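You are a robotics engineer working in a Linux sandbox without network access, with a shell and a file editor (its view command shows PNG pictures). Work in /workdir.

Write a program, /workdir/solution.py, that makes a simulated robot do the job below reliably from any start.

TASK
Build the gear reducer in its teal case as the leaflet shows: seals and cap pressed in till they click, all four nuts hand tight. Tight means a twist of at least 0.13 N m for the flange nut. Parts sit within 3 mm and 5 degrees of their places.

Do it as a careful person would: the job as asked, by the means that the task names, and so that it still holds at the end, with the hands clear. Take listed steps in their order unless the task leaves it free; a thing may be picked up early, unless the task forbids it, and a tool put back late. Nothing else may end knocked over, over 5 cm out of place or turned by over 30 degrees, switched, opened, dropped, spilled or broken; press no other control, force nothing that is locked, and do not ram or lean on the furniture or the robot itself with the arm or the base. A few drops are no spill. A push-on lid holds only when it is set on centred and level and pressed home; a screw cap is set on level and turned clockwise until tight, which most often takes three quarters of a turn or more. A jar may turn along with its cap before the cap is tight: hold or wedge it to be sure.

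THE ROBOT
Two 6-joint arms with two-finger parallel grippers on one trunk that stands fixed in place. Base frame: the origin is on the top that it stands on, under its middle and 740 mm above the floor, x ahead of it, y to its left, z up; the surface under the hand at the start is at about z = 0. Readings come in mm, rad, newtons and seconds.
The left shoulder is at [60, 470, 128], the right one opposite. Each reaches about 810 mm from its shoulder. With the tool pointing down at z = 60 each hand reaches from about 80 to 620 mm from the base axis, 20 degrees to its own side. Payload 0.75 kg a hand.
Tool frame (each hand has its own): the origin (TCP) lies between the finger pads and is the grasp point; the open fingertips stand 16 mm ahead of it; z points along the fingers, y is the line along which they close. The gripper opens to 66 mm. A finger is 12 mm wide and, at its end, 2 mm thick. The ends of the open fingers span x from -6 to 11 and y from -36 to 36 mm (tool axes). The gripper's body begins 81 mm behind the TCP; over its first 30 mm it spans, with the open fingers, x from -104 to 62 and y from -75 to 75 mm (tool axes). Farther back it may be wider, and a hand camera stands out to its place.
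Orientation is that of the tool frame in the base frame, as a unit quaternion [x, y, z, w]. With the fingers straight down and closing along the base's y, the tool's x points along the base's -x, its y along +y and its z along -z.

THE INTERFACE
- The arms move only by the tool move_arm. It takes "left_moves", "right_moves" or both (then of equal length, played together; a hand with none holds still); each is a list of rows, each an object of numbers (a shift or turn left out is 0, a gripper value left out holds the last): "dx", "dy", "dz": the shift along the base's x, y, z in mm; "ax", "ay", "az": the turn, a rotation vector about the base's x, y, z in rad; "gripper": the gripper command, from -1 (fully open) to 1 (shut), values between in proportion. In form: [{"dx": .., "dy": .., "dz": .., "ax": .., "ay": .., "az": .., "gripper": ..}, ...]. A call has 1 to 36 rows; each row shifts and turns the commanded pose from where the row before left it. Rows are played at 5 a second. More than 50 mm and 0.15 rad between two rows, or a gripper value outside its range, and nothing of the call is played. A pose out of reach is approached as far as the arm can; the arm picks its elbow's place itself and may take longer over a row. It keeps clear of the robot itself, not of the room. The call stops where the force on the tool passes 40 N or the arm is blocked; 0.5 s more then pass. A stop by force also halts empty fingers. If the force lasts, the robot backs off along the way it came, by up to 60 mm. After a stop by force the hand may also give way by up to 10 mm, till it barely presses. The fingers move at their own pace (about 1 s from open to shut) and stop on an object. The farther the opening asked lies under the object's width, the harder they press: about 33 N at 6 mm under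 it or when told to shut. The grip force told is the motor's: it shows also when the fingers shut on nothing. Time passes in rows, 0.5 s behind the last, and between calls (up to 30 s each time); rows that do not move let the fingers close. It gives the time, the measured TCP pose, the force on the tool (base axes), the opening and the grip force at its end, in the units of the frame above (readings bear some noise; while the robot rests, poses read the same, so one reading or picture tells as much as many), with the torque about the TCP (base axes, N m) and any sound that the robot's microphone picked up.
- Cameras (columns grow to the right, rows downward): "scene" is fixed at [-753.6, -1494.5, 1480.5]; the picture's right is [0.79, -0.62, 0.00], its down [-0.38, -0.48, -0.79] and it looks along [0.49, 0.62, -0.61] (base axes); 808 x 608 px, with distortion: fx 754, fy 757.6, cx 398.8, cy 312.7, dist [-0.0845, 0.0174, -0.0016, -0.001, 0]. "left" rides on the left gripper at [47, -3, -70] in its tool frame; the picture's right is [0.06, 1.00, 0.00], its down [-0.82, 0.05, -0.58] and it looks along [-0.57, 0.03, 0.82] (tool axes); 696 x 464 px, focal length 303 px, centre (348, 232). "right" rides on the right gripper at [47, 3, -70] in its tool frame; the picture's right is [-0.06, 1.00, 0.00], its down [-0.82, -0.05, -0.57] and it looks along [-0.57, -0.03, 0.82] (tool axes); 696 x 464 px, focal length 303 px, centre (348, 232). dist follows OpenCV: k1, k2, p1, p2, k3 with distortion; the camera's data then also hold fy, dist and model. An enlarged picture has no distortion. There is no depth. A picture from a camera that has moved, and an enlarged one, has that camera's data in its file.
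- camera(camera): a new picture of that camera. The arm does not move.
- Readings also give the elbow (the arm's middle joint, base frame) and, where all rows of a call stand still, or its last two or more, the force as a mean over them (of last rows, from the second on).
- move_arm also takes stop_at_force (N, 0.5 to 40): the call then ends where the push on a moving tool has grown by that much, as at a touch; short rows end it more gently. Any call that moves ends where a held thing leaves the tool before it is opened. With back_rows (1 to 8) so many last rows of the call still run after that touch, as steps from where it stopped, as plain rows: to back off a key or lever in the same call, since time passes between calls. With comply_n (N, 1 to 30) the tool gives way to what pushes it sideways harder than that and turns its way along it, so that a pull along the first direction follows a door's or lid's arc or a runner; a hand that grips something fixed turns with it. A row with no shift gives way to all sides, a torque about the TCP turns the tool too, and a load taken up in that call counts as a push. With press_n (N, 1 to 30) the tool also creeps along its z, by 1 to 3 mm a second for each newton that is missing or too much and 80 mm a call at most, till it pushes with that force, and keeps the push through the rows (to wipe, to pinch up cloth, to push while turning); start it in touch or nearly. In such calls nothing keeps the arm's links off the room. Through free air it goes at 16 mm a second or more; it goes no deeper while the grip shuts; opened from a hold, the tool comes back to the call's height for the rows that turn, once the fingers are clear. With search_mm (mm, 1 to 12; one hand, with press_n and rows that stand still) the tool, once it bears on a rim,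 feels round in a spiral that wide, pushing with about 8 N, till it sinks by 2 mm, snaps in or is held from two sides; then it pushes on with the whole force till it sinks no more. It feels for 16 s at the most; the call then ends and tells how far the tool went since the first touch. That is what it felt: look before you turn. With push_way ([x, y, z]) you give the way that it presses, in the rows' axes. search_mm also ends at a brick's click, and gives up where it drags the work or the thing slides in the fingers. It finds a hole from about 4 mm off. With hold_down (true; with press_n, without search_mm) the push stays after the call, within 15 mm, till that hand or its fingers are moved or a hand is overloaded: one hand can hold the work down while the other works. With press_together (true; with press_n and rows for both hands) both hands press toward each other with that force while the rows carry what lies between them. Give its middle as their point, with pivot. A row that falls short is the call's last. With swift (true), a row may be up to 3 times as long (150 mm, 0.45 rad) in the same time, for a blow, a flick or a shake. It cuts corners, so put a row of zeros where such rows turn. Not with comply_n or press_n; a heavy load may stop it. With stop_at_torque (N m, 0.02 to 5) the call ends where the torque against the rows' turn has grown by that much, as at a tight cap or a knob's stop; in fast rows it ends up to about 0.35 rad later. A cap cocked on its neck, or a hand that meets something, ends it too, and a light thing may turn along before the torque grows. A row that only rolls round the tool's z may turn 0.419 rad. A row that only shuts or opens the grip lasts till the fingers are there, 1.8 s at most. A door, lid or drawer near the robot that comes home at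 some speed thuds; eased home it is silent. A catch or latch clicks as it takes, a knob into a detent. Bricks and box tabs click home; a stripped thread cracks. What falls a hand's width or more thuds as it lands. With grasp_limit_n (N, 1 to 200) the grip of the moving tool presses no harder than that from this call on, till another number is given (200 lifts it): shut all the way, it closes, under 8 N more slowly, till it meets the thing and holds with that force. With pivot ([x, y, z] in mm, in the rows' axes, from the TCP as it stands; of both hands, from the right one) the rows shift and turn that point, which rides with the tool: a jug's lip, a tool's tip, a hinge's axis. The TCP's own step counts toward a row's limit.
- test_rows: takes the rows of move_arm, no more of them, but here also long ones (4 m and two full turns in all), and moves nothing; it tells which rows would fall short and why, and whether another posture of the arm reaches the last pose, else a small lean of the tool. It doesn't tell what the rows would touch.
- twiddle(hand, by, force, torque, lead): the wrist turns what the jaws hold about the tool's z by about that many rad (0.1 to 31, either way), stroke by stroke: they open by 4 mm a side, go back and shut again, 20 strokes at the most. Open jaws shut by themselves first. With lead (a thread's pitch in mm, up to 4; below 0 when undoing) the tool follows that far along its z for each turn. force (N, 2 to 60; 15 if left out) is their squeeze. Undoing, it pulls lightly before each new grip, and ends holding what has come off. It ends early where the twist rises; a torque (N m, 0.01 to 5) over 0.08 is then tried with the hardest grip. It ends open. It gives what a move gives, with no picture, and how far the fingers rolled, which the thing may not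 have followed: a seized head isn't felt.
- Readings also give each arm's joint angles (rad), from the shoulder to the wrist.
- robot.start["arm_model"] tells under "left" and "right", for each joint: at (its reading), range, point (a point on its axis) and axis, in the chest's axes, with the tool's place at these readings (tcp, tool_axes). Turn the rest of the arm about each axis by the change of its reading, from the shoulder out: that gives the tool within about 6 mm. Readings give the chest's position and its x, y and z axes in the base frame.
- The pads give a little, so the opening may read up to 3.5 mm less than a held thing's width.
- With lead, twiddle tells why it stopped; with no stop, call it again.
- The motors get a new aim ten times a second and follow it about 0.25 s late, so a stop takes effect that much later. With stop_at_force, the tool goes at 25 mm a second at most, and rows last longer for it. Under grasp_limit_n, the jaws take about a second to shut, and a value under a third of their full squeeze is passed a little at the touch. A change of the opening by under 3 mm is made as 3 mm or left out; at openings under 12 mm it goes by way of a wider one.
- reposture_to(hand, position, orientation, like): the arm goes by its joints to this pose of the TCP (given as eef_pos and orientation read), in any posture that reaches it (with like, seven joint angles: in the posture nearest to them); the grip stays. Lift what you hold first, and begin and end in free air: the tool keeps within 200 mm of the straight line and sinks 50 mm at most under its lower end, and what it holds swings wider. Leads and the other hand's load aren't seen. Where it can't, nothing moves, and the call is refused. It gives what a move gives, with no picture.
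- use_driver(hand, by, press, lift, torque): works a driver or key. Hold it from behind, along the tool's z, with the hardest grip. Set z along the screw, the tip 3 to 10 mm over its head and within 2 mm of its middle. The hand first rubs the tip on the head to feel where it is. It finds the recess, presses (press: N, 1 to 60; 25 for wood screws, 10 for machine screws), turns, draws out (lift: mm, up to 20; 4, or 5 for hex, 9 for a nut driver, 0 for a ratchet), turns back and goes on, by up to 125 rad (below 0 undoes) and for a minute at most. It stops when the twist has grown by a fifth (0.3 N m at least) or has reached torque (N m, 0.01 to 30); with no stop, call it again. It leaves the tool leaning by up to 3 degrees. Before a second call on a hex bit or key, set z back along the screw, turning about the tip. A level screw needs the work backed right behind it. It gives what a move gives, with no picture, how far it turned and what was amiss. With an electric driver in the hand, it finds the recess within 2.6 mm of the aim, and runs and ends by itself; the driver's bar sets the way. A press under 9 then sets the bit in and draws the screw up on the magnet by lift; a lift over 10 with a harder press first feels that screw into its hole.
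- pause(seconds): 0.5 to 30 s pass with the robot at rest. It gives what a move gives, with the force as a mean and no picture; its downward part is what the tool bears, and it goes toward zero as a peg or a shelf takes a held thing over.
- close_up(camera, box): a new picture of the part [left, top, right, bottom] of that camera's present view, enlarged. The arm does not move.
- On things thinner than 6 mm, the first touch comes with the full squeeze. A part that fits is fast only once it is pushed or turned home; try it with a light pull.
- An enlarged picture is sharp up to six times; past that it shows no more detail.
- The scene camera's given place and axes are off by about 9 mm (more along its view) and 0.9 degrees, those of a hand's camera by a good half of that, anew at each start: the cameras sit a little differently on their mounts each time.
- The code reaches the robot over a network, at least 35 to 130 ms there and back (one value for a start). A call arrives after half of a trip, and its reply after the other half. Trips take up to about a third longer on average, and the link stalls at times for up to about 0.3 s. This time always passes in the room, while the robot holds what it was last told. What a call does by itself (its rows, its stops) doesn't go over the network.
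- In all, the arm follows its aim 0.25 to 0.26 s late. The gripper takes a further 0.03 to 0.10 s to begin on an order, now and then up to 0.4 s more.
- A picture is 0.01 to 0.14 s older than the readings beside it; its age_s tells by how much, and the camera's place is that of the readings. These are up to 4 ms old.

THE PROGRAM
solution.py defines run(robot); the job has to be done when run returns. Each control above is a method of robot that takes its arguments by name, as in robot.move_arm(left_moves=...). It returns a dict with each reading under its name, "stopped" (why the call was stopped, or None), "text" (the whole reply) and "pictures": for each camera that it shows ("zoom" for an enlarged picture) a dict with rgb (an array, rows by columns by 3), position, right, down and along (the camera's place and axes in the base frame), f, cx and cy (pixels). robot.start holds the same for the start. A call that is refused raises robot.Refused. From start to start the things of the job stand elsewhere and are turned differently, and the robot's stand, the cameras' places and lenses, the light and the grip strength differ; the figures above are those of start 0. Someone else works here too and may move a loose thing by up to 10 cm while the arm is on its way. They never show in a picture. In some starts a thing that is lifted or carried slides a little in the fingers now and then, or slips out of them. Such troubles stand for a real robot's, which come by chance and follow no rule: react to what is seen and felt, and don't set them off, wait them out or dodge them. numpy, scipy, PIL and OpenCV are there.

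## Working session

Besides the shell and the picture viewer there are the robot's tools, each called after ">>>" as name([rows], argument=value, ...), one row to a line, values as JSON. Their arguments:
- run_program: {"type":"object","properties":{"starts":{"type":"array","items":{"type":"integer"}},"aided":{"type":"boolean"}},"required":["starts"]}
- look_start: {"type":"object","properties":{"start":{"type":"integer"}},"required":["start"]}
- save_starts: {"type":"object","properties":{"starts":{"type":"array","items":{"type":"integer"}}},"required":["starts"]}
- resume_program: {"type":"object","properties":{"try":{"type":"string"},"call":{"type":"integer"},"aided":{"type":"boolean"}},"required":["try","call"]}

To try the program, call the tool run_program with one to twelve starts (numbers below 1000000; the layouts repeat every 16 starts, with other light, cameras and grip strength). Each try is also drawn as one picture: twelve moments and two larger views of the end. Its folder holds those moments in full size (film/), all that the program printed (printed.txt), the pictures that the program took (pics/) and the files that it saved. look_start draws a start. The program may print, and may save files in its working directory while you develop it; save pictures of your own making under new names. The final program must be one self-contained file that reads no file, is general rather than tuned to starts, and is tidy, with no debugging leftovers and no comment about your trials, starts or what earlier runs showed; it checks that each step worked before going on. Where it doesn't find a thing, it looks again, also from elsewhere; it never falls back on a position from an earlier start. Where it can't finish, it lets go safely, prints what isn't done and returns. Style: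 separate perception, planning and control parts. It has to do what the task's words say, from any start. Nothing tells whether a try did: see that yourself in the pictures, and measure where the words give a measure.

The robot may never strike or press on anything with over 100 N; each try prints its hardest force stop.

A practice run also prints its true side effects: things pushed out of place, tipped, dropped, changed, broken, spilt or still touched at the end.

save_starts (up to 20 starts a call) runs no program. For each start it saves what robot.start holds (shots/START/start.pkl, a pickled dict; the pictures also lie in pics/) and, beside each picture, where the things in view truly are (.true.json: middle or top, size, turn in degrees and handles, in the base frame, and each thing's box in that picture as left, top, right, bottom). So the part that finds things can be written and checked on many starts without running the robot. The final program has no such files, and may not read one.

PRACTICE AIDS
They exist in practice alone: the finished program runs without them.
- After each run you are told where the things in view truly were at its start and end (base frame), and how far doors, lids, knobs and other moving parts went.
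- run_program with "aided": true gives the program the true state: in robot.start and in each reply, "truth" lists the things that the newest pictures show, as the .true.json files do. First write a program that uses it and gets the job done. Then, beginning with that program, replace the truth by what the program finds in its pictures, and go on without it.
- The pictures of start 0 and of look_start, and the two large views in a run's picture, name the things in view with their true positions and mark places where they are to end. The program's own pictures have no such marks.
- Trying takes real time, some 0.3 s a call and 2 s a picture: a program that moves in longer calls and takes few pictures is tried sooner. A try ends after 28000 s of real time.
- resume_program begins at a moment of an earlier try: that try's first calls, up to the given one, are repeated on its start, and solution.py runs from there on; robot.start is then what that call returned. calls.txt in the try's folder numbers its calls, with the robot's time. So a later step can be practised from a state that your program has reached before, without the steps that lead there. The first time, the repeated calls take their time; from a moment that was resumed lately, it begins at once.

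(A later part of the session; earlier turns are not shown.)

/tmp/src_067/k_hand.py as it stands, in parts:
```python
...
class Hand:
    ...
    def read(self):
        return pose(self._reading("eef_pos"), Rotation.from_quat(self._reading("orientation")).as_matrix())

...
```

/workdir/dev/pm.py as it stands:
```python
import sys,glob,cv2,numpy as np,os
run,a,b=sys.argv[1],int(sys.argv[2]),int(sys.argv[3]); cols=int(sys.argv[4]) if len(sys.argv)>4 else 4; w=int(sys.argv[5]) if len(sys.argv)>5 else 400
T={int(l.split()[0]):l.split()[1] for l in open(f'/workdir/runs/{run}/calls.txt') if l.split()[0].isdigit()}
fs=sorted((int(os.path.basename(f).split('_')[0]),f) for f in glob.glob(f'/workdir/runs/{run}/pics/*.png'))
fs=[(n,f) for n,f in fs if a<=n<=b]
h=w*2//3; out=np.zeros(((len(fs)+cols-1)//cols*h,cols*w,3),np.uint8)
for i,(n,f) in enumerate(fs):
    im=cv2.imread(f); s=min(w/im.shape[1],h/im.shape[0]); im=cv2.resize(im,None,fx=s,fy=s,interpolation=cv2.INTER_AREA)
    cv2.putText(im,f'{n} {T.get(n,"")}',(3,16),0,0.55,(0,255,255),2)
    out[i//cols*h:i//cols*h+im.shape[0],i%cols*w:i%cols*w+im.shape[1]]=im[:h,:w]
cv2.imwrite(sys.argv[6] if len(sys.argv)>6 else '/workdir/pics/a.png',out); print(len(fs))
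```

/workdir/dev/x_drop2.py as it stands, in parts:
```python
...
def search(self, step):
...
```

View /workdir/pics/a.png

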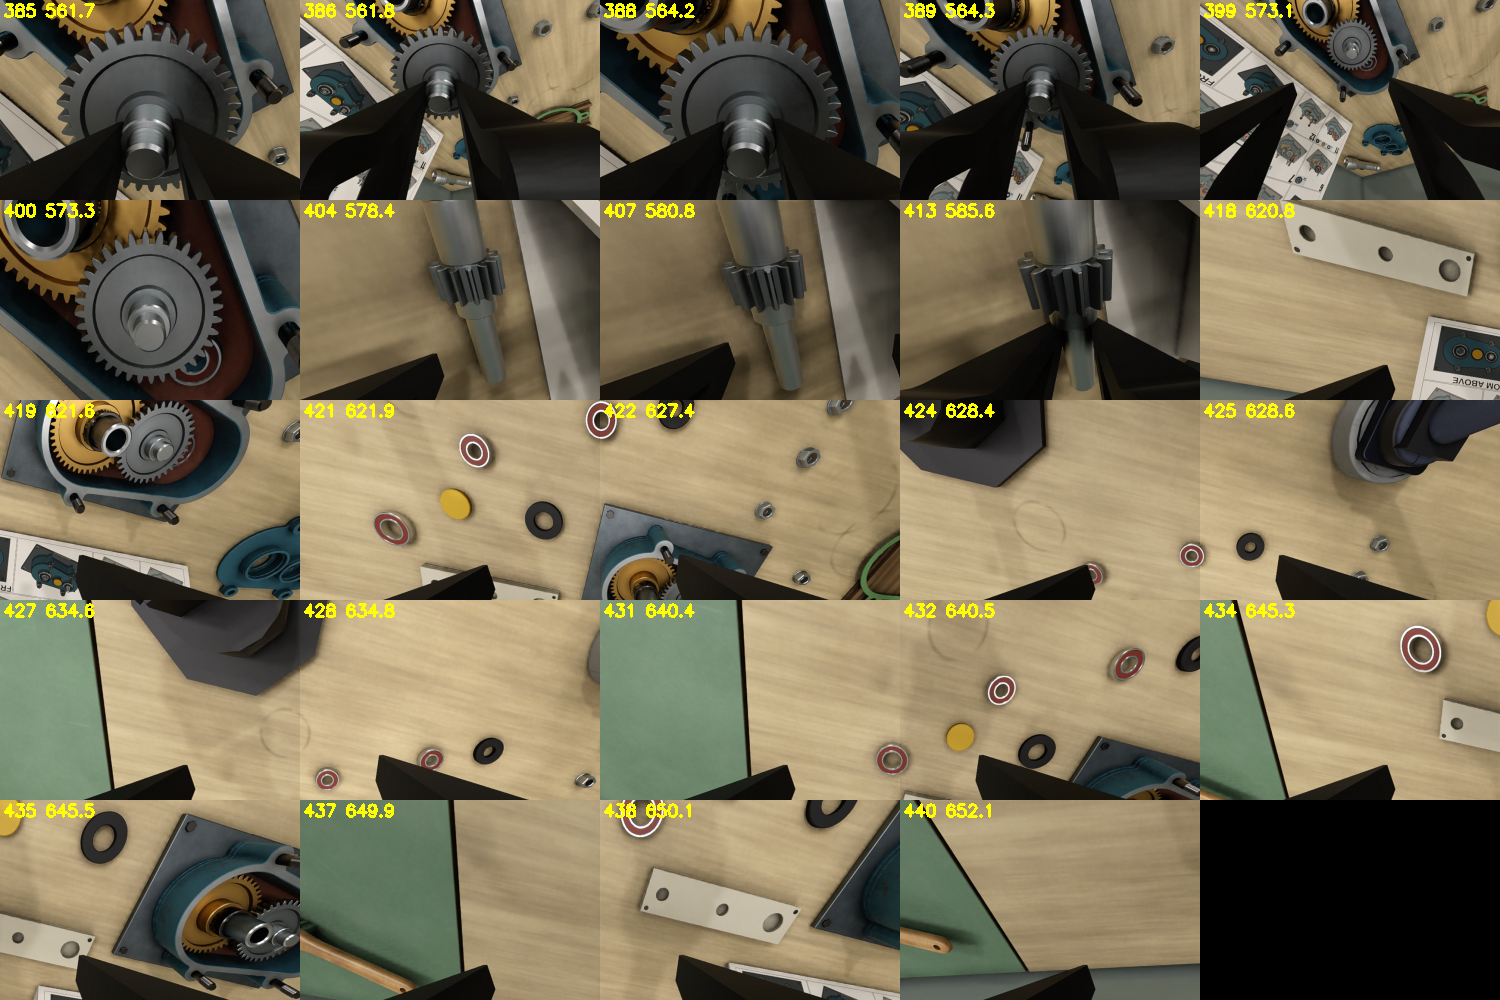

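View /workdir/pics/b.png

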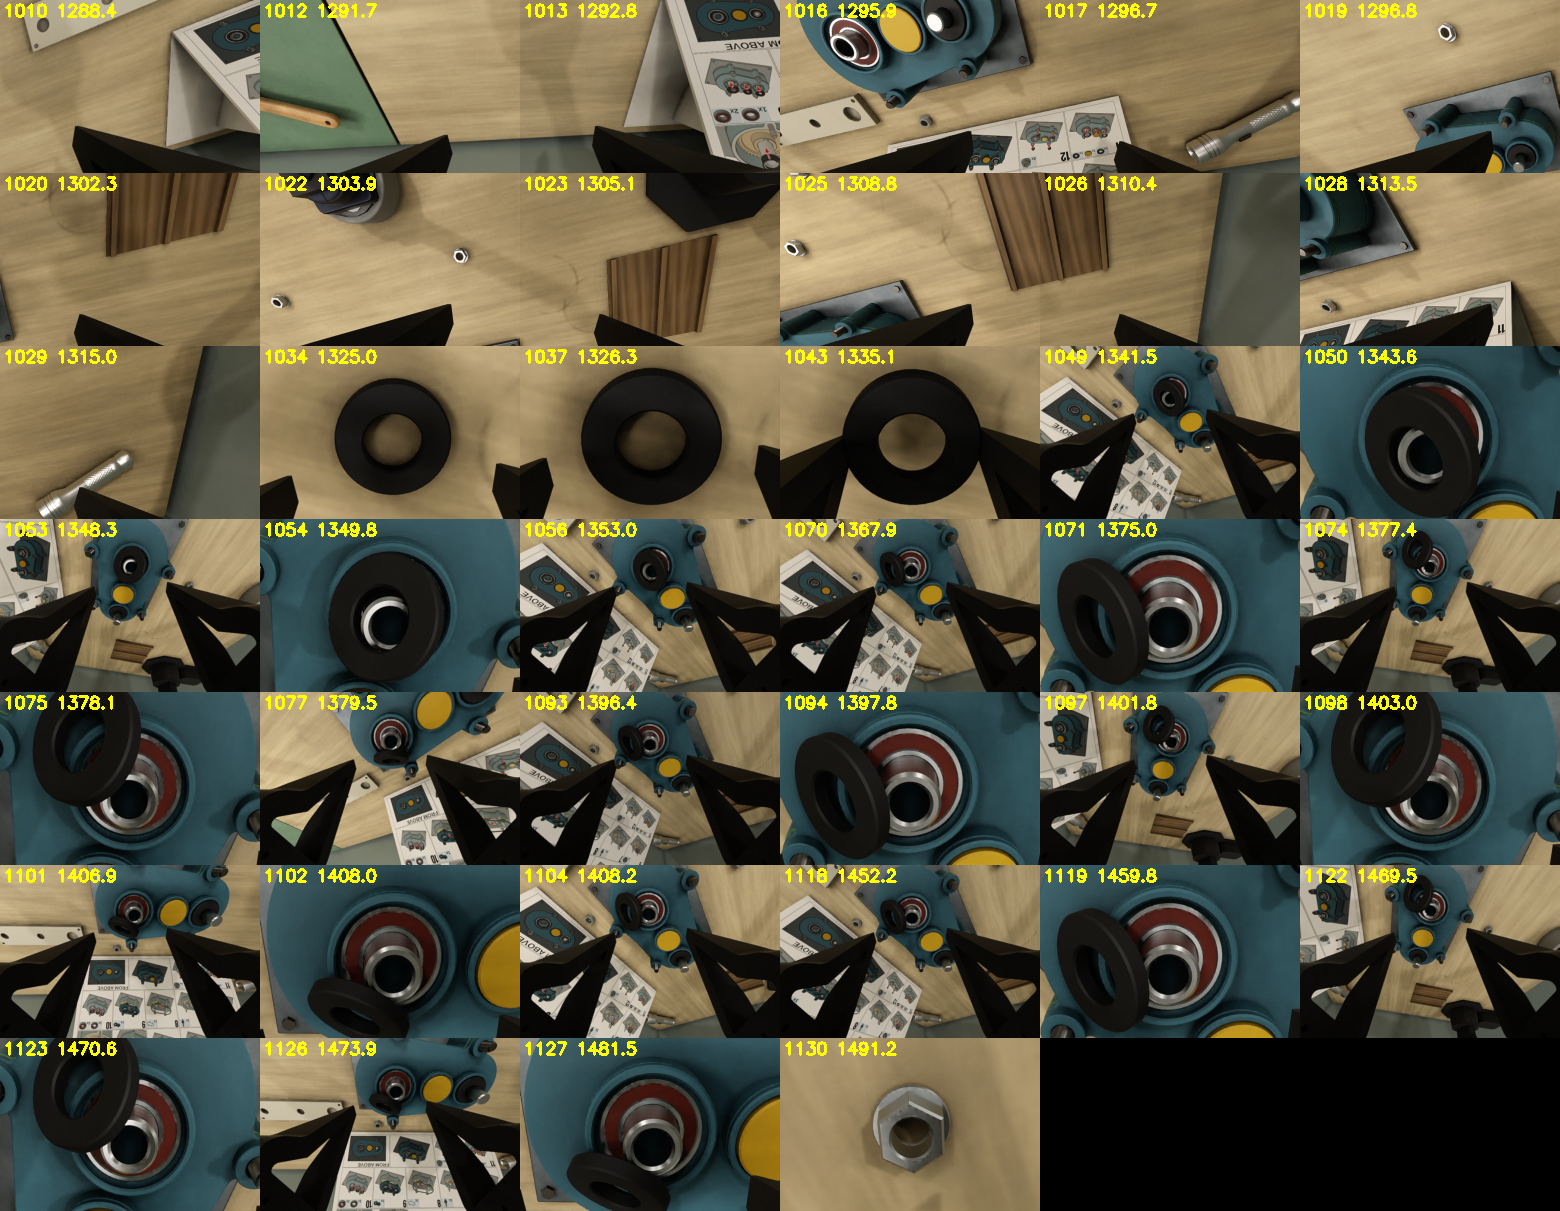

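```bash
cd /workdir; cat > /tmp/p.py <<'EOF'
import glob,re
for f in sorted(glob.glob('/workdir/runs/05[168]_*/notes.txt')+glob.glob('/workdir/runs/065_*/notes.txt')):
    L=open(f).read().split('CHECKPOINT gasket')
    if len(L)<2: continue
    L=L[1].split('CHECKPOINT cover')[0].split('\n')
    p=[l.split()[-3:] for l in L if ' pinch ' in l]
    h=[re.search(r'in hand ([\d.]+) (\d+) \[.*\] \[(.*)\]',l) for l in L if 'in hand' in l]
    print(f.split('/')[-2][-4:], len(p), p[-1][1:], 'n',len(h), 'share',[x.group(1) for x in h[:2]+h[-1:]], 'roll',[x.group(3).split()[3] for x in h[:2]+h[-1:]], 'pitch',[x.group(3).split()[4] for x in h[:2]+h[-1:]],'z',h[-1].group(3).split()[2], [l.split()[-1][:0]+l.split('[')[1].split()[2] for l in L if 'at grasp' in l])
EOF
python /tmp/p.py | tr -d "'"; cat dev/exp_pinch.py | head -50; grep -l "pinch" runs/0[0-4]*/notes.txt | head -20; grep -n "def travel" -A28 src/k_hand.py
```

```text
1008 1 [7.3, 1.4] n 7 share [0.69, 0.68, 0.59] roll [0.47, 2.02, 2.] pitch [-0.1, -0.22, -0.46] z 2.76 [1.04]
1009 3 [7.3, 1.8] n 5 share [0.81, 0.73, 0.74] roll [-0.2, 0.94, 0.92] pitch [0.01, 0.33, 0.27] z 0.24 [0.34]
1010 2 [7.2, 1.4] n 8 share [0.71, 0.68, 0.75] roll [-0.97, -1.82, -3.12] pitch [0.01, -0.22, 2.5] z 1.16 [-0.44]
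1011 2 [7.5, 1.2] n 6 share [0.66, 0.7, 0.61] roll [0.29, 1.29, 1.3] pitch [0.18, 0.4, 0.39] z 1.49 [0.64]
1013 1 [7.4, 1.6] n 11 share [0.56, 0.55, 0.65] roll [-1.03, -1.48, -1.57] pitch [0.09, 0.27, 0.02] z 1.42 [-0.59]
1014 8 [7.4, 2.0] n 4 share [0.55, 0.6, 0.6] roll [-0.5, -0.14, -0.35] pitch [-0.43, -0.04, -0.28] z -0.99 [-0.3]
1015 1 [7.4, 2.1] n 7 share [0.57, 0.62, 0.61] roll [-0.14, 0.23, 0.22] pitch [0.01, 0.09, 0.04] z -0.25 [0.31]
1016 3 [7.5, 1.7] n 7 share [0.69, 0.68, 0.64] roll [-0.83, 0.28, 0.38] pitch [-0.17, -0.42, -1.32] z 0.81 [-1.44]
1017 1 [7.4, 1.7] n 8 share [0.65, 0.71, 0.72] roll [0.01, 0.08, -0.01] pitch [0.05, 0.14, 0.35] z 0.14 [-0.08]
1018 4 [7.4, 1.6] n 9 share [0.79, 0.79, 0.44] roll [-2.97, -3.99, -5.38] pitch [0.15, 0.12, -1.26] z 3.62 [1.19]
1019 5 [7.5, 1.5] n 8 share [0.6, 0.68, 0.65] roll [0.94, 1.78, -0.16] pitch [0.65, 0.77, 0.09] z 0.08 [1.04]
1020 2 [7.5, 1.5] n 4 share [0.59, 0.56, 0.6] roll [-0.25, -0.09, -0.] pitch [0.25, 0.1, 0.16] z 0.46 [0.83]
1021 2 [7.4, 1.2] n 7 share [0.64, 0.65, 0.63] roll [-0.25, -0.86, -1.72] pitch [-0.42, -0.25, -0.88] z 1.02 [0.9]
1022 3 [7.5, 1.6] n 5 share [0.72, 0.68, 0.71] roll [-0.7, -0.63, -0.65] pitch [-0.3, -0.17, -0.14] z -0.73 [-0.52]
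1023 5 [7.3, 1.9] n 9 share [0.63, 0.69, 0.72] roll [0.35, 0.45, 0.36] pitch [0.21, 0.14, 0.03] z -1.56 [-0.92]
1024 6 [7.5, 1.8] n 5 share [0.59, 0.67, 0.65] roll [-0.81, -0.29, -0.42] pitch [0.18, 0.06, 0.1] z -0.69 [-0.25]
1025 12 [7.3, 1.2] n 4 share [0.51, 0.52, 0.55] roll [0.12, 1.33, 0.7] pitch [0.01, -0.23, -0.26] z 0.4 [0.71]
1026 6 [7.4, 1.4] n 8 share [0.68, 0.64, 0.63] roll [-0.39, -0.61, -0.51] pitch [0., 0.23, -0.02] z -0.81 [0.51]
1027 2 [7.4, 1.8] n 4 share [0.67, 0.72, 0.67] roll [-0.86, -1., -0.89] pitch [-0.28, -0.24, -0.4] z -0.28 [0.46]
1028 5 [7.4, 1.8] n 6 share [0.59, 0.63, 0.68] roll [-0.19, 0.12, -0.35] pitch [-0.11, -0.25, -0.36] z -2.24 [-0.68]
1029 3 [7.3, 1.6] n 4 share [0.7, 0.71, 0.76] roll [-0.29, -1.04, -1.03] pitch [0.18, 0.17, 0.13] z 0.09 [-0.05]
1030 11 [7.6, 1.9] n 7 share [0.75, 0.67, 0.69] roll [-0.36, -0.27, -0.58] pitch [-0.24, -0.31, -0.28] z -0.85 [-0.28]
1031 2 [7.4, 1.3] n 5 share [0.77, 0.69, 0.76] roll [0.92, 2.5, 2.57] pitch [0.51, 0.84, 0.82] z 1.39 [0.04]
1032 6 [7.3, 1.2] n 5 share [0.76, 0.66, 0.71] roll [-0.04, 1.48, 1.44] pitch [-0.2, 0.05, -0.09] z 0.96 [0.39]
1033 2 [7.4, 2.2] n 6 share [0.55, 0.49, 0.58] roll [0.07, -0.02, 0.5] pitch [0.08, 0.02, 0.25] z 0.23 [-0.49]
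1034 2 [7.3, 1.9] n 4 share [0.69, 0.64, 0.64] roll [-0.54, -1.23, -1.12] pitch [-0.32, -0.07, -0.07] z 0.53 [-0.89]
1036 7 [7.3, 2.0] n 12 share [0.61, 0.57, 0.54] roll [0.36, -0.23, -0.44] pitch [-0.06, 0.01, -0.22] z -0.21 [-1.57]
1037 4 [7.5, 2.0] n 5 share [0.59, 0.62, 0.73] roll [-0.35, -0.24, -0.39] pitch [-0.33, -0.68, -0.05] z -0.92 [-1.09]
1038 6 [7.4, 1.8] n 7 share [0.57, 0.62, 0.52] roll [-0.08, -0.14, -0.75] pitch [0., -0.23, -0.35] z -0.15 [-0.94]
1039 4 [7.3, 1.9] n 12 share [0.73, 0.73, 0.74] roll [-0.94, -0.99, -1.18] pitch [-0.46, -0.39, -0.17] z 0.49 [1.06]
1040 2 [7.4, 1.6] n 4 share [0.57, 0.68, 0.65] roll [-0.58, -0.33, -0.01] pitch [0.1, 0.03, -0.12] z 0.93 [1.08]
1041 3 [7.5, 2.1] n 6 share [0.52, 0.58, 0.59] roll [-0.82, -1.42, -0.97] pitch [-0.51, -0.18, -0.48] z -1.08 [0.05]
1042 1 [7.6, 1.2] n 8 share [0.58, 0.54, 0.58] roll [-2.91, -3.83, -4.54] pitch [0.32, 0.63, 0.53] z 4.43 [0.57]
1043 4 [7.5, 1.9] n 5 share [0.56, 0.57, 0.55] roll [-1., -1.21, -1.27] pitch [-0.26, -0.2, -0.34] z -2.42 [-1.09]
1044 2 [7.4, 1.4] n 10 share [0.73, 0.57, 0.67] roll [-0.4, -0.06, -0.14] pitch [0.36, 0.17, -0.32] z -1.02 [-0.82]
1045 3 [7.5, 1.3] n 4 share [0.63, 0.51, 0.54] roll [1.19, 0.4, 0.69] pitch [0.92, 1.02, 0.79] z -1.53 [1.03]
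1046 4 [7.3, 1.6] n 5 share [0.64, 0.62, 0.63] roll [-0.35, -0.61, -0.79] pitch [-0.16, -0.15, -0.14] z -0.54 [0.02]
1047 1 [7.5, 1.8] n 2 share [0.38, 0.16, 0.16] roll [0.17, 0.13, 0.13] pitch [1.27, -30.34, -30.34] z 0.83 [-0.24]
1048 4 [7.3, 1.3] n 5 share [0.6, 0.55, 0.57] roll [-2.17, -2.29, -0.54] pitch [0.63, 1.5, 0.03] z -0.83 [0.25]
1049 1 [7.5, 1.2] n 9 share [0.59, 0.63, 0.69] roll [-3.05, -4.56, -5.] pitch [0.68, 1.07, 1.08] z 4.4 [0.28]
1055 5 [7.5, 1.9] n 10 share [0.62, 0.72, 0.71] roll [-0.7, -0.71, -1.3] pitch [-0.14, 0.07, 0.02] z -0.44 [-0.18]
def run(robot):
    job = Job(robot); job.look_round()
    step = next(s for s in STEPS if s.part is GASKET)
    carrier = job._reach_for(GASKET, replace(step.seat, pose=job.bench.case.pose @ step.seat.pose))
    h = carrier.hand
    def cyc(wide, ask, n):
        out = []
        for _ in range(n):
            h.grip(wide); a = h.opening; h.grip(ask); out.append('%.1f/%.1f' % (h.opening, h.squeeze))
            if h.squeeze > 4:
                h.play([{'dz': 0.0}] * 4); out[-1] += '(%.1f/%.1f)' % (h.opening, h.squeeze)
        note('CYC', wide, ask, ' '.join(out))
    for wide in (14, 11, 22): cyc(wide, 7.6, 20)
    carrier._straddle()
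    checkpoint(job, 'straddled')
    for ask in (8.6, 8.3, 8.0, 7.8, 7.6, 7.4, 7.2, 7.0, 6.7): cyc(14, ask, 20)
    h.grip(20); h.rise(40)
runs/043_start16/notes.txt
runs/043_start18/notes.txt
runs/043_start19/notes.txt
runs/043_start22/notes.txt
runs/043_start25/notes.txt
runs/043_start29/notes.txt
runs/045_start32/notes.txt
runs/045_start33/notes.txt
runs/045_start39/notes.txt
runs/045_start43/notes.txt
runs/045_start44/notes.txt
runs/045_start46/notes.txt
runs/048_start36/notes.txt
runs/048_start46/notes.txt
runs/048_start47/notes.txt
runs/048_start48/notes.txt
runs/048_start49/notes.txt
runs/048_start50/notes.txt
runs/048_start51/notes.txt
runs/048_start56/notes.txt
201:    def travel(self, goal, level, pace=45.0, **options):
202-        """Goes up to a level, across and down to the goal. An arm that falls behind goes on more slowly."""
203-        for slower in (1.0, 0.5, 0.25, 0.1):
204-            ends = [within_reach(self.arm, raised(end, level - end[2, 3])) for end in (self.aim, goal) if end[2, 3] < level - 5]
205-            stopped = self.move(*ends, goal, pace=slower * pace, **options)
206-            if not stopped:
207-                self.unloaded = self.force[2]
208-                return
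209-            if "force" in stopped or "outside" in stopped:
210-                break
211-        raise Trouble(f"the {self.side} arm was stopped on its way")
212-
213-    def rise(self, height):
214-        """Goes straight up, gently at first."""
215-        aim = self.aim
216-        self.move(raised(aim, min(12.0, height)), raised(aim, height), pace=12)
217-
218-    def settle(self, goal, point=FINGERTIPS, sideways=1.0, upward=1.5, tries=3):
219-        """Moves in free air until a point that rides on the tool is where the goal puts it."""
220-        for _ in range(tries):
221-            miss = carry(goal, point) - carry(self.tool, point)
222-            if length(miss[:2]) < sideways and abs(miss[2]) < upward:
223-                return
224-            self.move(goal, point=point, pace=12)
225-
226-    def above(self, goal, point=FINGERTIPS):
227-        return (carry(self.tool, point) - carry(goal, point))[2]
228-
229-    @property
```

```bash
cd /workdir; sed -n 1,47p src/e_vision.py; cat dev/lib.py | head -50; cat > /tmp/s.py <<'EOF'
import cv2,numpy as np
exec(open('/workdir/dev/lib.py').read())
EOF
```

```text
# ======================================================================================
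# PERCEPTION: pictures and edge fitting
# ======================================================================================


class View:
    """A picture with its camera. 'read' is the camera's pose as read, 'pose' the best estimate."""

    def __init__(self, picture, side=None, tool_read=None, opening=None):
        self.side, self.tool_read, self.tool, self.opening = side, tool_read, tool_read, opening
        self.rgb = picture["rgb"]
        self.f, self.centre = picture["f"], np.array([picture["cx"], picture["cy"]], float)
        axes = np.array([picture["right"], picture["down"], picture["along"]], float).T
        self.read = pose(picture["position"], Rotation.from_matrix(axes).as_matrix())
        self.pose = self.read
        logs = np.log(cv2.GaussianBlur(self.rgb.astype(np.float32), (0, 0), 0.7) + 12)
        self.cues = logs @ np.float32([[1 / 3, 1, 0], [1 / 3, -1, 1], [1 / 3, 0, -1]])
        self.hidden = np.zeros(self.rgb.shape[:2], np.uint8)

    @property
    def eye(self):
        return self.pose[:3, 3]

    def depth(self, points):
        return (points - self.eye) @ self.pose[:3, 2]

    def project(self, points):
        local = (np.asarray(points, float) - self.eye) @ self.pose[:3, :3]
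        return local[..., :2] / np.maximum(local[..., 2:], 1.0) * self.f + self.centre

    def ray(self, pixels):
        flat = (np.asarray(pixels, float) - self.centre) / self.f
        return np.concatenate([flat, np.ones(flat.shape[:-1] + (1,))], -1) @ self.pose[:3, :3].T

    def on_level(self, pixels, z):
        rays = self.ray(pixels)
        return self.eye + rays * (z - self.eye[2]) / np.minimum(rays[..., 2:], -1e-3)

    def sample(self, pixels, image=None):
        pixels = np.asarray(pixels, np.float32)
        flat = pixels.reshape(-1, 2)
        padded = np.pad(flat, ((0, -len(flat) % 1024 + 1024), (0, 0))).reshape(-1, 1024, 2)
        image = self.cues if image is None else image
        values = cv2.remap(image, padded, None, cv2.INTER_LINEAR, borderMode=cv2.BORDER_REPLICATE)
        return values.reshape((-1,) + image.shape[2:])[:len(flat)].reshape(pixels.shape[:-1] + image.shape[2:])

import sys,pickle,time,glob,json; sys.path.insert(0,'/workdir/dev')
for f in sorted(glob.glob('/workdir/src/*.py')): exec(compile(open(f).read(),f,'exec'))
from mont import mont
np.set_printoptions(precision=2,suppress=True,linewidth=200)
def draw(v,shape,F,col=(0,255,255),im=None,k=1):
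    if im is None: im=cv2.resize(v.rgb[...,::-1],None,fx=k,fy=k,interpolation=cv2.INTER_CUBIC)
    for u in v.project(seen_outline(v,shape,F).points): cv2.circle(im,tuple((((u+.5)*k-.5)*16).astype(int)),14,col,-1,cv2.LINE_AA,4)
    return im
def oldview(e):
    h=e['hand']; r=e['r']
    return View(e['pic'],h,pose(r[h+'_eef_pos'],Rotation.from_quat(r[h+'_orientation']).as_matrix()),r[h+'_gripper_width'])
def deg(d): return np.r_[d[:3],np.degrees(d[3:])]
def note(*a): print(*a)
def load_views(d,sel=None):
    out=[]
    with open(f'/workdir/runs/{d}/views.pkl','rb') as f:
        while True:
            try: e=pickle.load(f)
            except EOFError: break
            if sel and not sel(e): continue
            R=e['read']; v=View(dict(rgb=cv2.imdecode(e['jpg'],1),f=e['f'],cx=e['centre'][0],cy=e['centre'][1],position=R[:3,3],right=R[:3,0],down=R[:3,1],along=R[:3,2]),e['side'],e['tool_read'],e['opening'])
            v.pose,v.tool,v.e=e['pose'],e['tool'],e
            for c in finger_hulls(v.opening): v.hide(carry(v.tool,c),int(v.f/60))
            out.append(v)
    return out
def load_cal(d):
    s=pickle.load(open('/workdir/shots/0/start.pkl','rb'))
    C=Calibration({h:Kinematics(s['arm_model'][h],np.array([0,0,128.])) for h in SIDES}); C.state,C.covariance,C.rough_case=pickle.load(open(f'/workdir/runs/{d}/cal.pkl','rb')); return C
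def label(im,t):
    im=np.ascontiguousarray(im); cv2.putText(im,str(t),(5,20),0,.7,(255,0,255),2); return im
NAMES={'small ball bearing':SMALL_BEARING,'large ball bearing':LARGE_BEARING,'small oil seal':SMALL_SEAL,'large oil seal':LARGE_SEAL,'blind cap':CAP,'spacer sleeve':SLEEVE,'hollow output shaft':HOLLOW_SHAFT,'input pinion shaft':PINION,'layshaft gear':LAYSHAFT,'bronze output wheel':WHEEL,'green gasket':GASKET,'gear case cover':COVER,'flange nut':NUT}
def true_items(d):
    L=[]
    for (n,c),t in pickle.load(open(f'/workdir/runs/{d}/truth.pkl','rb')).items():
        p=NAMES.get(n)
        if p is None or any(i.part is p and length(i.t['centre'][:2]-np.array(c[:2]))<20 for i in L): continue
        F=pose([c[0],c[1],t['foot_top_z'][0]],turn(Z*rad(t['yaw']+(90 if p in (GASKET,COVER) else -90))))
        L.append(Item(p,F@pose([0,12*(p in (GASKET,COVER)),0]))); L[-1].t=t
    return L
def sweep_views(d):
    C=load_cal(d)
    if d.startswith('028'):
        T=load_views(d,lambda e:e['n']<=10 or 14<=e['n']<=25); V=[]
        for a,b in zip(T[::2],T[1::2]):
            R=a.read; v=View(side_by_side(dict(rgb=a.rgb,f=a.f,cx=a.centre[0],cy=a.centre[1],position=R[:3,3],right=R[:3,0],down=R[:3,1],along=R[:3,2]),dict(rgb=b.rgb)),a.side,a.tool_read,a.opening); v.e=a.e; V.append(v)
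    else: V=load_views(d,lambda e:e['tag']=='round' and e['f']>500 and len(e['jpg'])>0 and e.get('wide'))
    return C,[C.place(v) for v in V]
class _Stub:
    pass
class _Loader(pickle.Unpickler):
```

```bash
cd /workdir; sed -n 57,175p src/e_vision.py; grep -n "MOUNT\|def place" -A3 src/f_calibration.py | head -60; ls runs/067_start1058/pics | grep png | sed 's/.png//' | sort -n | awk -F_ '$1>395 && $1<480{printf "%s ", $0}'; python dev/pm.py 067_start1058 415 480 6 260
```

```text
            hull = cv2.convexHull(np.clip(self.project(points), -20000, 20000).astype(np.int32))
            cv2.fillPoly(self.hidden, [hull], 255)
            cv2.polylines(self.hidden, [hull], True, 255, 2 * margin + 1)

    def normals(self, outline):
        """Pixels of an outline's points and the outward directions across it in the picture."""
        pixels = self.project(outline.points)
        along = unit(self.project(outline.points + 0.1 * outline.along) - pixels)
        normals = along[:, ::-1] * (1, -1)
        outward = self.project(outline.points + 0.1 * outline.across) - pixels
        return pixels, normals * np.where((outward * normals).sum(1) < 0, -1, 1)[:, None]


def side_by_side(left, right):
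    """Two neighbouring enlargements as one picture of even exposure."""
    gain = np.median((left["rgb"][:, -1] + 1.0) / (right["rgb"][:, 0] + 1.0), axis=0)
    return dict(left, rgb=np.hstack([left["rgb"], np.clip(right["rgb"] * gain, 0, 255).astype(np.uint8)]))


def edge_strength(change, cue):
    """How strongly colour changes look like the edges that their cues describe."""
    vague = ~cue.any(-1)
    size = np.sqrt(((change * np.float32([0.7, 1.5, 1.5])) ** 2).sum(-1))
    return np.where(vague, size, (change * cue).sum(-1))


def find_edges(view, outline, reach, faint):
    """Looks across an outline for its edges. Gives pixels, normals, offsets and which were found."""
    pixels, normals = view.normals(outline)
    pitch = max(0.5, reach / 14)
    gap = max(1, int(round(1.0 / pitch)))
    offsets = np.arange(-np.ceil(reach / pitch) - gap, np.ceil(reach / pitch) + gap + 1) * pitch
    across = pixels[:, None] + offsets[None, :, None] * normals[:, None]
    sideways = normals[:, None, ::-1] * (1.2, -1.2)
    strips = sum(view.sample(across + k * sideways) for k in (-1, 0, 1)) / 3
    strength = edge_strength(strips[:, 2 * gap:] - strips[:, :-2 * gap], outline.cue[:, None])
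    offsets = offsets[gap:-gap]
    peak = np.zeros(strength.shape, bool)
    peak[:, 1:-1] = (strength[:, 1:-1] >= strength[:, 2:]) & (strength[:, 1:-1] > strength[:, :-2])
    merit = np.sqrt(np.maximum(strength, 0)) * peak * (1 - 0.4 * (offsets / reach) ** 2)
    rows, best = np.arange(len(outline)), np.clip(merit.argmax(1), 1, len(offsets) - 2)
    before, at, after = (strength[rows, best + k] for k in (-1, 0, 1))
    fine = np.clip(0.5 * (before - after) / np.minimum(before - 2 * at + after, -1e-6), -1, 1)
    found = peak[rows, best] & (at > faint)
    return pixels, normals, offsets[best] + fine * pitch, found


@dataclass
class Fit:
    """A shape's pose in a picture, what the picture tells of it and how well the edges agree."""
    pose: np.ndarray
    information: np.ndarray
    matched: int
    share: float

    @property
    def merit(self):
        return self.share * np.sqrt(self.matched)

    def spread(self, prior):
        return np.linalg.inv(self.information + np.linalg.inv(prior))


def seen_outline(view, shape, frame):
    outline = shape(carry(inverse(frame), view.eye)).placed(frame)
    return outline[view.shows(view.project(outline.points)) & (view.depth(outline.points) > 10)]


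def fit_shape(views, shape, guess, prior, reaches, start=None, faint=0.06):
    """Fits a shape (its outline as a function of the eye) to pictures. Reaches are in mm."""
    views = views if isinstance(views, list) else [views]
    frame, stiffness = guess if start is None else start, np.linalg.inv(prior)
    information, matched, total = np.zeros((6, 6)), 0, 0
    for reach in reaches:
        slopes, misses, grains, total = [], [], [], 0
        for view in views:
            outline = seen_outline(view, shape, frame)
            if len(outline) < 4:
                continue
            scale = view.f / np.median(view.depth(outline.points))
            window = max(2.0, reach * scale)
            pixels, normals, offsets, found = find_edges(view, outline, window, faint)
            points, flat = outline.points[found], (pixels[found] - view.centre) / view.f
            gradient = np.c_[normals[found], -(normals[found] * flat).sum(1)] @ view.pose[:3, :3].T
            gradient *= view.f / view.depth(points)[:, None]
            slopes.append(np.c_[gradient, np.cross(points - frame[:3, 3], gradient)])
            misses.append(offsets[found])
            grains.append(np.tile([max(0.6, 0.12 * scale), window], (found.sum(), 1)))
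            total += len(outline)
        if not total:
            return Fit(frame, np.zeros((6, 6)), 0, 0.0)
        slopes, misses, (grain, window) = np.vstack(slopes), np.concatenate(misses), np.vstack(grains).T
        pull, step = difference(guess, frame), np.zeros(6)
        for shrink in (0.7, 0.5, 0.35, 0.25, 0.2, 0.2):
            width = np.maximum(grain, window * shrink)
            weights = 1 / (1 + ((misses - slopes @ step) / width) ** 2) ** 2 / (2.5 * width) ** 2
            information = slopes.T @ (slopes * weights[:, None])
            step = np.linalg.solve(information + stiffness, slopes.T @ (weights * misses) + stiffness @ pull)
        matched = int((abs(misses - slopes @ step) < 1.6 * grain).sum())
        frame = nudged(frame, step)
    return Fit(frame, information, matched, matched / total)


def edge_score(view, outline, pixels, normals, gap):
    """The mean edge strength along outlines drawn at these pixels (any leading axes)."""
    smooth = cv2.GaussianBlur(view.cues, (0, 0), 0.6 * gap)
    change = view.sample(pixels + gap * normals, smooth) - view.sample(pixels - gap * normals, smooth)
    return (np.clip(edge_strength(change, outline.cue), -0.3, 0.3) * view.shows(pixels)).mean(-1)


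def mark_scores(view, mark, frames):
    """How sharply all the edges of a small mark show, for each of its possible poses."""
    gap = float(np.clip(0.3 * view.f / view.depth(frames[0][:3, 3]), 1, 2))
    pixels, normals = (np.array(column) for column in zip(*(view.normals(mark.placed(frame)) for frame in frames)))
    sharp = cv2.GaussianBlur(view.cues, (0, 0), 0.5 * gap) - cv2.GaussianBlur(view.cues, (0, 0), 3 * gap)
    change = view.sample(pixels + gap * normals, sharp) - view.sample(pixels - gap * normals, sharp)
    strength = np.minimum(edge_strength(change, mark.cue), 0.5) * view.shows(pixels)
    return np.exp(np.log(strength + 0.01).mean(-1))

51:    def place(self, view):
52-        """Gives a hand camera's view the best known poses, and marks what its fingers cover."""
53-        view.tool, view.pose = self.tool(view.side, view.tool_read), self.camera(view)
54-        view.hidden[:] = 0
399_right 400_zoom 403_zoom 407_zoom 413_zoom 415_zoom 416_right 418_zoom 419_right 430_zoom 439_right 440_zoom 444_zoom 447_zoom 459_zoom 463_zoom 464_zoom 466_zoom 467_zoom 469_zoom 470_zoom 472_zoom 473_zoom 476_zoom 477_zoom 21
```

View /workdir/pics/a.png

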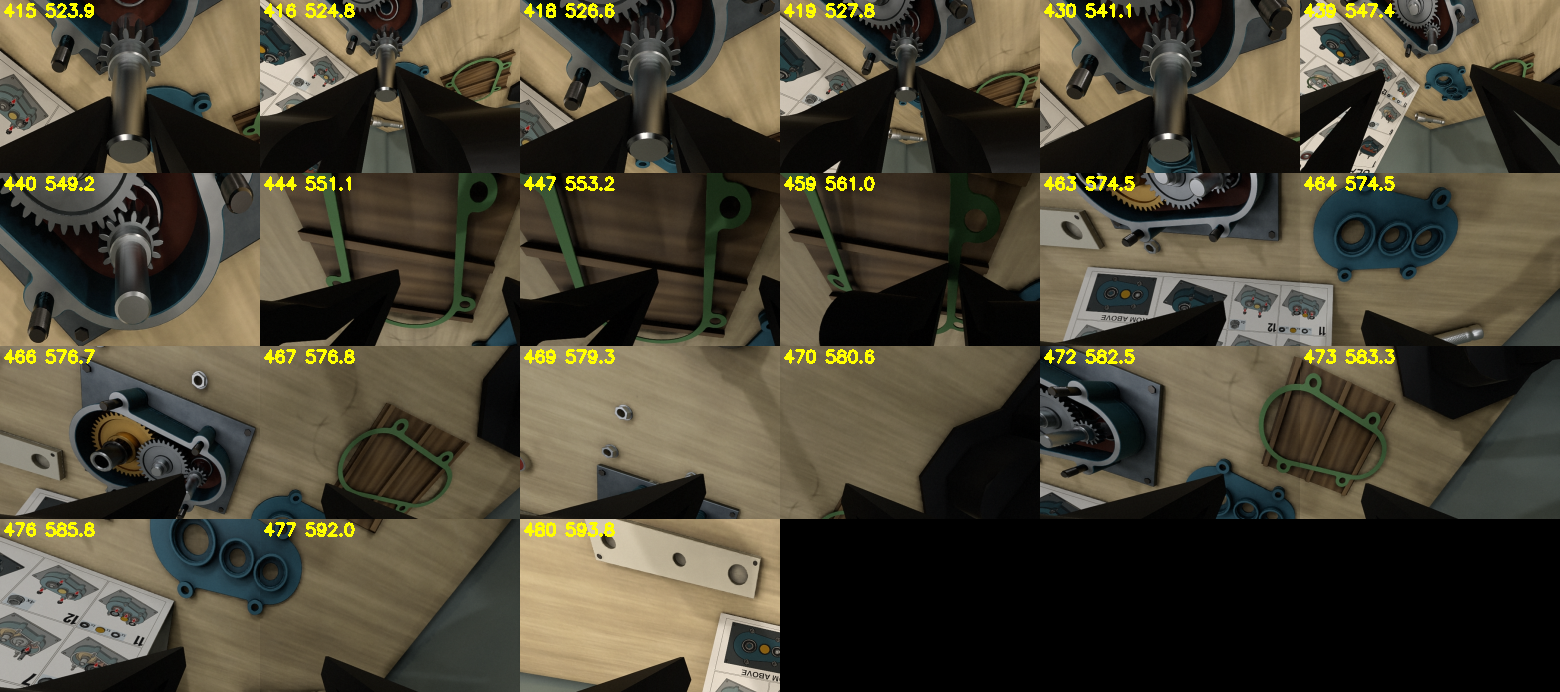

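```bash
cd /workdir; grep -l "CYC" runs/*/notes.txt; grep -h "CYC" runs/*/notes.txt | cut -c1-330; grep -n "def squeeze" -A4 src/k_hand.py; grep -n "grasp_limit" src/*.py dev/exp*.py | head; for f in runs/0[34]*/notes.txt; do if grep -q "CHECKPOINT gasket" $f; then echo -n "$(basename $(dirname $f)) "; awk '/CHECKPOINT gasket/{a=1} /CHECKPOINT cover/{a=0} a&&/pinch|gripped/{printf "%s/%s ", $(NF-1),$NF}' $f | cut -c1-150; echo; fi; done | grep -v "^$" | head -50
```

```text
runs/044_start16/notes.txt
runs/044_start22/notes.txt
 132  155 c123 p45 CYC 14 7.6 8.4/0.2 6.6/0.0 7.3/0.1 7.0/0.0 7.7/0.1 7.7/0.0 7.3/0.1 6.6/0.0 7.3/0.1 8.4/0.0 7.0/0.1 8.0/0.1 8.0/0.0 8.0/0.0 8.4/0.0 6.6/0.1 7.7/0.0 7.0/0.0 8.4/0.0 8.4/0.1
 157  205 c163 p45 CYC 11 7.6 8.4/0.0 7.0/0.0 7.0/0.1 7.3/0.1 7.0/0.0 7.3/0.1 6.6/0.0 7.3/0.0 8.0/0.0 8.0/0.0 7.3/0.1 7.7/0.0 7.3/0.0 7.0/0.1 7.3/0.1 7.0/0.1 7.3/0.1 8.0/0.0 8.0/0.0 8.4/0.0
 179  248 c203 p45 CYC 22 7.6 7.0/0.0 7.7/0.1 7.3/0.1 7.0/0.0 8.0/0.0 8.4/0.0 6.6/0.1 7.3/0.1 6.6/0.0 7.7/0.0 7.3/0.1 8.4/0.1 6.6/0.0 7.7/0.1 7.3/0.1 8.4/0.0 7.0/0.1 8.0/0.1 8.4/0.1 6.6/0.1
 207  295 c248 p46 CYC 14 8.6 8.4/0.0 8.8/0.1 9.4/0.0 8.8/0.1 7.7/0.1 7.7/0.1 9.4/0.1 8.8/0.0 9.4/0.1 8.8/0.1 9.4/0.2 9.1/0.1 8.0/0.1 8.4/0.1 8.4/0.1 9.1/0.0 8.0/0.1 8.0/0.0 8.0/0.1 8.0/0.0
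 234  336 c288 p46 CYC 14 8.3 8.0/0.0 8.4/0.1 8.8/0.0 7.7/0.1 7.7/0.0 9.1/0.0 8.4/0.0 8.8/0.0 9.1/0.1 8.4/0.1 8.8/0.1 9.1/0.0 8.4/0.0 8.8/0.1 9.4/0.0 8.8/0.0 9.1/0.0 8.4/0.0 8.0/0.0 8.4/0.0
 268  378 c328 p46 CYC 14 8.0 8.8/0.1 7.3/1.1 8.8/0.1 7.3/0.1 7.3/1.9 8.0/0.8 8.4/0.4 8.8/0.0 7.7/0.3 7.3/0.0 8.0/0.0 8.0/0.1 8.8/0.1 7.7/0.1 7.3/0.0 9.1/0.1 8.0/0.0 8.0/0.0 8.0/0.1 8.4/0.1
 297  420 c368 p46 CYC 14 7.8 8.0/0.1 8.0/0.0 7.7/0.2 7.7/0.1 7.3/1.1 7.7/0.1 7.7/0.1 7.3/0.2 7.3/1.7 7.3/1.8 7.7/0.1 7.3/2.2 8.8/0.0 7.3/0.8 8.8/0.0 7.7/0.0 8.8/0.0 7.3/0.4 8.4/0.1 7.3/0.6
 322  461 c408 p46 CYC 14 7.6 7.3/1.5 7.3/1.4 7.7/0.5 8.0/0.0 8.0/0.0 8.4/0.0 7.3/1.7 8.0/0.0 8.0/0.1 8.0/0.0 7.7/0.0 8.8/0.1 7.3/0.6 8.0/0.0 8.0/0.1 8.0/0.0 8.0/0.1 8.0/0.1 8.4/0.1 7.3/1.9
 357  503 c448 p46 CYC 14 7.4 7.3/1.7 7.3/2.2 7.3/2.6 7.3/1.5 7.3/1.7 7.3/1.4 7.7/0.0 7.3/1.3 7.3/0.5 7.3/1.5 7.3/1.1 7.3/1.6 7.3/1.6 7.3/1.6 7.3/2.4 7.3/2.1 7.3/1.6 7.3/2.2 7.3/1.7 8.0/0.1
 401  556 c489 p46 CYC 14 7.2 8.0/0.1 7.3/2.3 7.3/2.3 7.3/0.3 7.3/1.9 7.3/1.6 7.3/0.1 7.3/1.3 8.0/0.0 7.3/3.2 7.3/1.3 7.3/0.5 6.6/20.7(7.3/1.2) 7.3/1.2 7.3/2.3 7.3/2.1 7.3/2.9 7.3/2.5 7.3/2.5 7.3/1.6
 434  604 c531 p46 CYC 14 7.0 7.3/3.3 7.3/1.7 7.3/3.1 7.3/1.9 7.3/1.5 7.3/2.0 6.6/21.3(7.3/0.8) 7.3/1.6 7.3/1.8 7.3/2.1 7.3/2.0 7.3/3.3 7.3/1.9 6.6/20.0(7.3/3.0) 7.7/0.1 7.3/3.3 7.7/0.5 7.3/2.7 8.0/0.4 7.3/2.0
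 135  154 c123 p45 CYC 14 7.6 8.5/0.1 6.8/0.1 7.6/0.1 7.2/0.1 8.3/0.1 6.7/0.1 7.4/0.1 6.8/0.0 7.6/0.1 7.2/0.0 8.5/0.1 6.8/0.1 7.6/0.1 7.0/0.1 8.3/0.1 8.5/0.1 6.8/0.0 7.6/0.0 7.0/0.1 8.3/0.3
 160  202 c163 p45 CYC 11 7.6 8.5/0.0 7.0/0.1 7.9/0.1 7.9/0.0 7.4/0.0 8.3/0.1 7.7/0.2 7.6/0.1 6.8/0.0 7.2/0.0 8.3/0.1 8.1/0.1 7.6/0.0 8.5/0.1 7.0/0.0 7.7/0.1 7.6/0.1 7.0/0.0 7.4/0.1 6.8/0.1
 181  243 c203 p45 CYC 22 7.6 7.7/0.0 7.4/0.1 6.7/0.1 7.4/0.1 6.8/0.1 7.7/0.3 7.4/0.0 6.7/0.1 7.2/0.0 8.5/0.1 6.8/0.1 7.9/0.2 7.7/0.1 7.6/0.0 6.8/0.0 7.7/0.1 7.7/0.1 7.4/0.1 6.8/0.0 7.6/0.1
 209  289 c249 p46 CYC 14 8.6 8.8/0.1 7.6/0.1 9.2/0.0 8.5/0.1 8.8/0.0 9.5/0.2 9.0/0.2 8.1/0.1 8.3/0.1 8.5/0.2 8.6/0.1 9.4/0.0 8.8/0.2 7.7/0.0 7.6/0.1 9.2/0.1 8.5/0.1 8.8/0.0 7.9/0.1 7.6/0.1
 240  328 c289 p46 CYC 14 8.3 8.5/0.1 9.2/0.1 7.6/0.5 9.0/0.0 7.9/0.0 9.0/0.1 7.9/0.0 7.9/0.1 7.9/0.0 7.9/0.4 7.7/0.0 8.1/0.2 7.6/0.0 9.2/0.0 8.3/0.0 8.5/0.0 8.6/0.1 7.6/0.6 9.0/0.1 7.9/0.0
 273  367 c329 p46 CYC 14 8.0 8.3/0.3 7.6/1.2 8.5/0.0 8.8/0.0 7.6/0.2 7.6/0.0 9.0/0.0 7.7/0.0 9.0/0.5 7.6/0.1 7.4/1.0 8.8/0.0 7.7/0.1 7.6/0.2 7.6/1.3 7.9/0.0 7.9/0.0 7.6/0.1 7.6/0.7 9.0/0.1
 299  406 c369 p46 CYC 14 7.8 7.9/0.0 8.3/0.0 8.6/0.0 7.6/0.0 7.6/1.6 7.4/1.8 8.6/0.0 7.6/1.0 8.5/0.0 7.4/1.5 7.4/1.4 7.4/2.0 8.6/0.0 8.1/0.1 7.7/0.0 7.6/0.6 8.6/0.1 7.6/0.5 8.6/0.5 7.6/0.7
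 329  446 c409 p46 CYC 14 7.6 7.4/1.2 7.4/1.7 7.7/0.1 7.6/0.7 7.4/2.0 7.4/2.1 7.4/2.0 7.4/1.7 8.5/0.1 8.5/0.3 7.4/1.0 7.4/1.8 7.4/2.1 7.4/2.4 8.8/2.0 7.6/0.0 7.6/1.0 7.6/0.7 7.4/2.1 7.4/2.0
 368  493 c450 p46 CYC 14 7.4 7.4/1.2 7.4/2.0 7.4/1.1 7.4/1.8 7.4/1.8 7.7/0.1 8.1/0.0 6.8/20.0(7.6/0.7) 7.4/1.9 7.4/1.9 7.9/0.0 7.6/0.6 7.4/1.1 7.4/1.0 7.4/1.6 7.4/2.5 8.5/0.0 8.1/0.1 7.4/2.6 7.7/0.1
92:    def squeeze(self):
93-        return self._reading("gripper_force")
94-
95-    # ---- pictures
96-
dev/exp4.py:22:        w=h.grip(0,grasp_limit_n=200)
dev/exp_nut.py:22:        w=h.grip(0,grasp_limit_n=200)
043_start16 7.3/1.3 7.3/7.5 
043_start18 8.4/0.1 7.4/2.0 7.4/7.5 
043_start19 8.9/0.1 7.7/0.0 7.4/1.0 7.4/1.6 7.4/7.5 
043_start22 7.9/0.1 7.9/0.1 6.7/21.3 6.7/7.5 
043_start25 7.3/1.2 7.3/7.5 
043_start29 8.6/0.1 7.4/1.1 7.4/1.4 7.4/7.5 
045_start32 7.9/0.0 8.3/0.0 8.6/0.0 7.6/1.2 7.6/7.5 
045_start33 7.5/0.6 7.5/1.4 7.5/7.5 
045_start39 8.4/0.1 7.5/1.5 7.5/7.5 
045_start43 8.9/0.0 7.8/0.1 7.4/0.7 7.4/1.7 7.4/7.5 
045_start44 8.1/0.1 8.4/0.1 7.3/1.5 7.3/7.5 
045_start46 8.0/0.1 8.2/0.1 8.5/0.0 7.5/1.1 7.5/1.5 7.5/7.5 
048_start36 7.4/0.5 7.4/1.8 7.4/7.5 
048_start46 8.5/0.0 7.5/1.1 7.5/1.1 7.5/1.7 7.5/7.5 
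048_start47 7.5/0.2 7.5/1.8 7.5/7.5 
048_start48 8.2/0.1 8.4/0.0 7.4/1.7 7.4/7.5 
048_start49 8.4/0.1 8.8/0.0 7.3/0.9 7.3/1.7 7.3/7.5 
048_start50 8.2/0.1 8.2/0.1 8.7/0.0 7.5/0.4 7.4/1.5 7.4/7.5 
048_start51 8.4/0.2 8.6/0.0 7.6/0.0 7.4/0.8 7.4/1.9 7.4/7.5 
048_start56 8.0/0.0 8.0/0.1 8.4/0.1 7.2/1.7 7.2/7.5 
```

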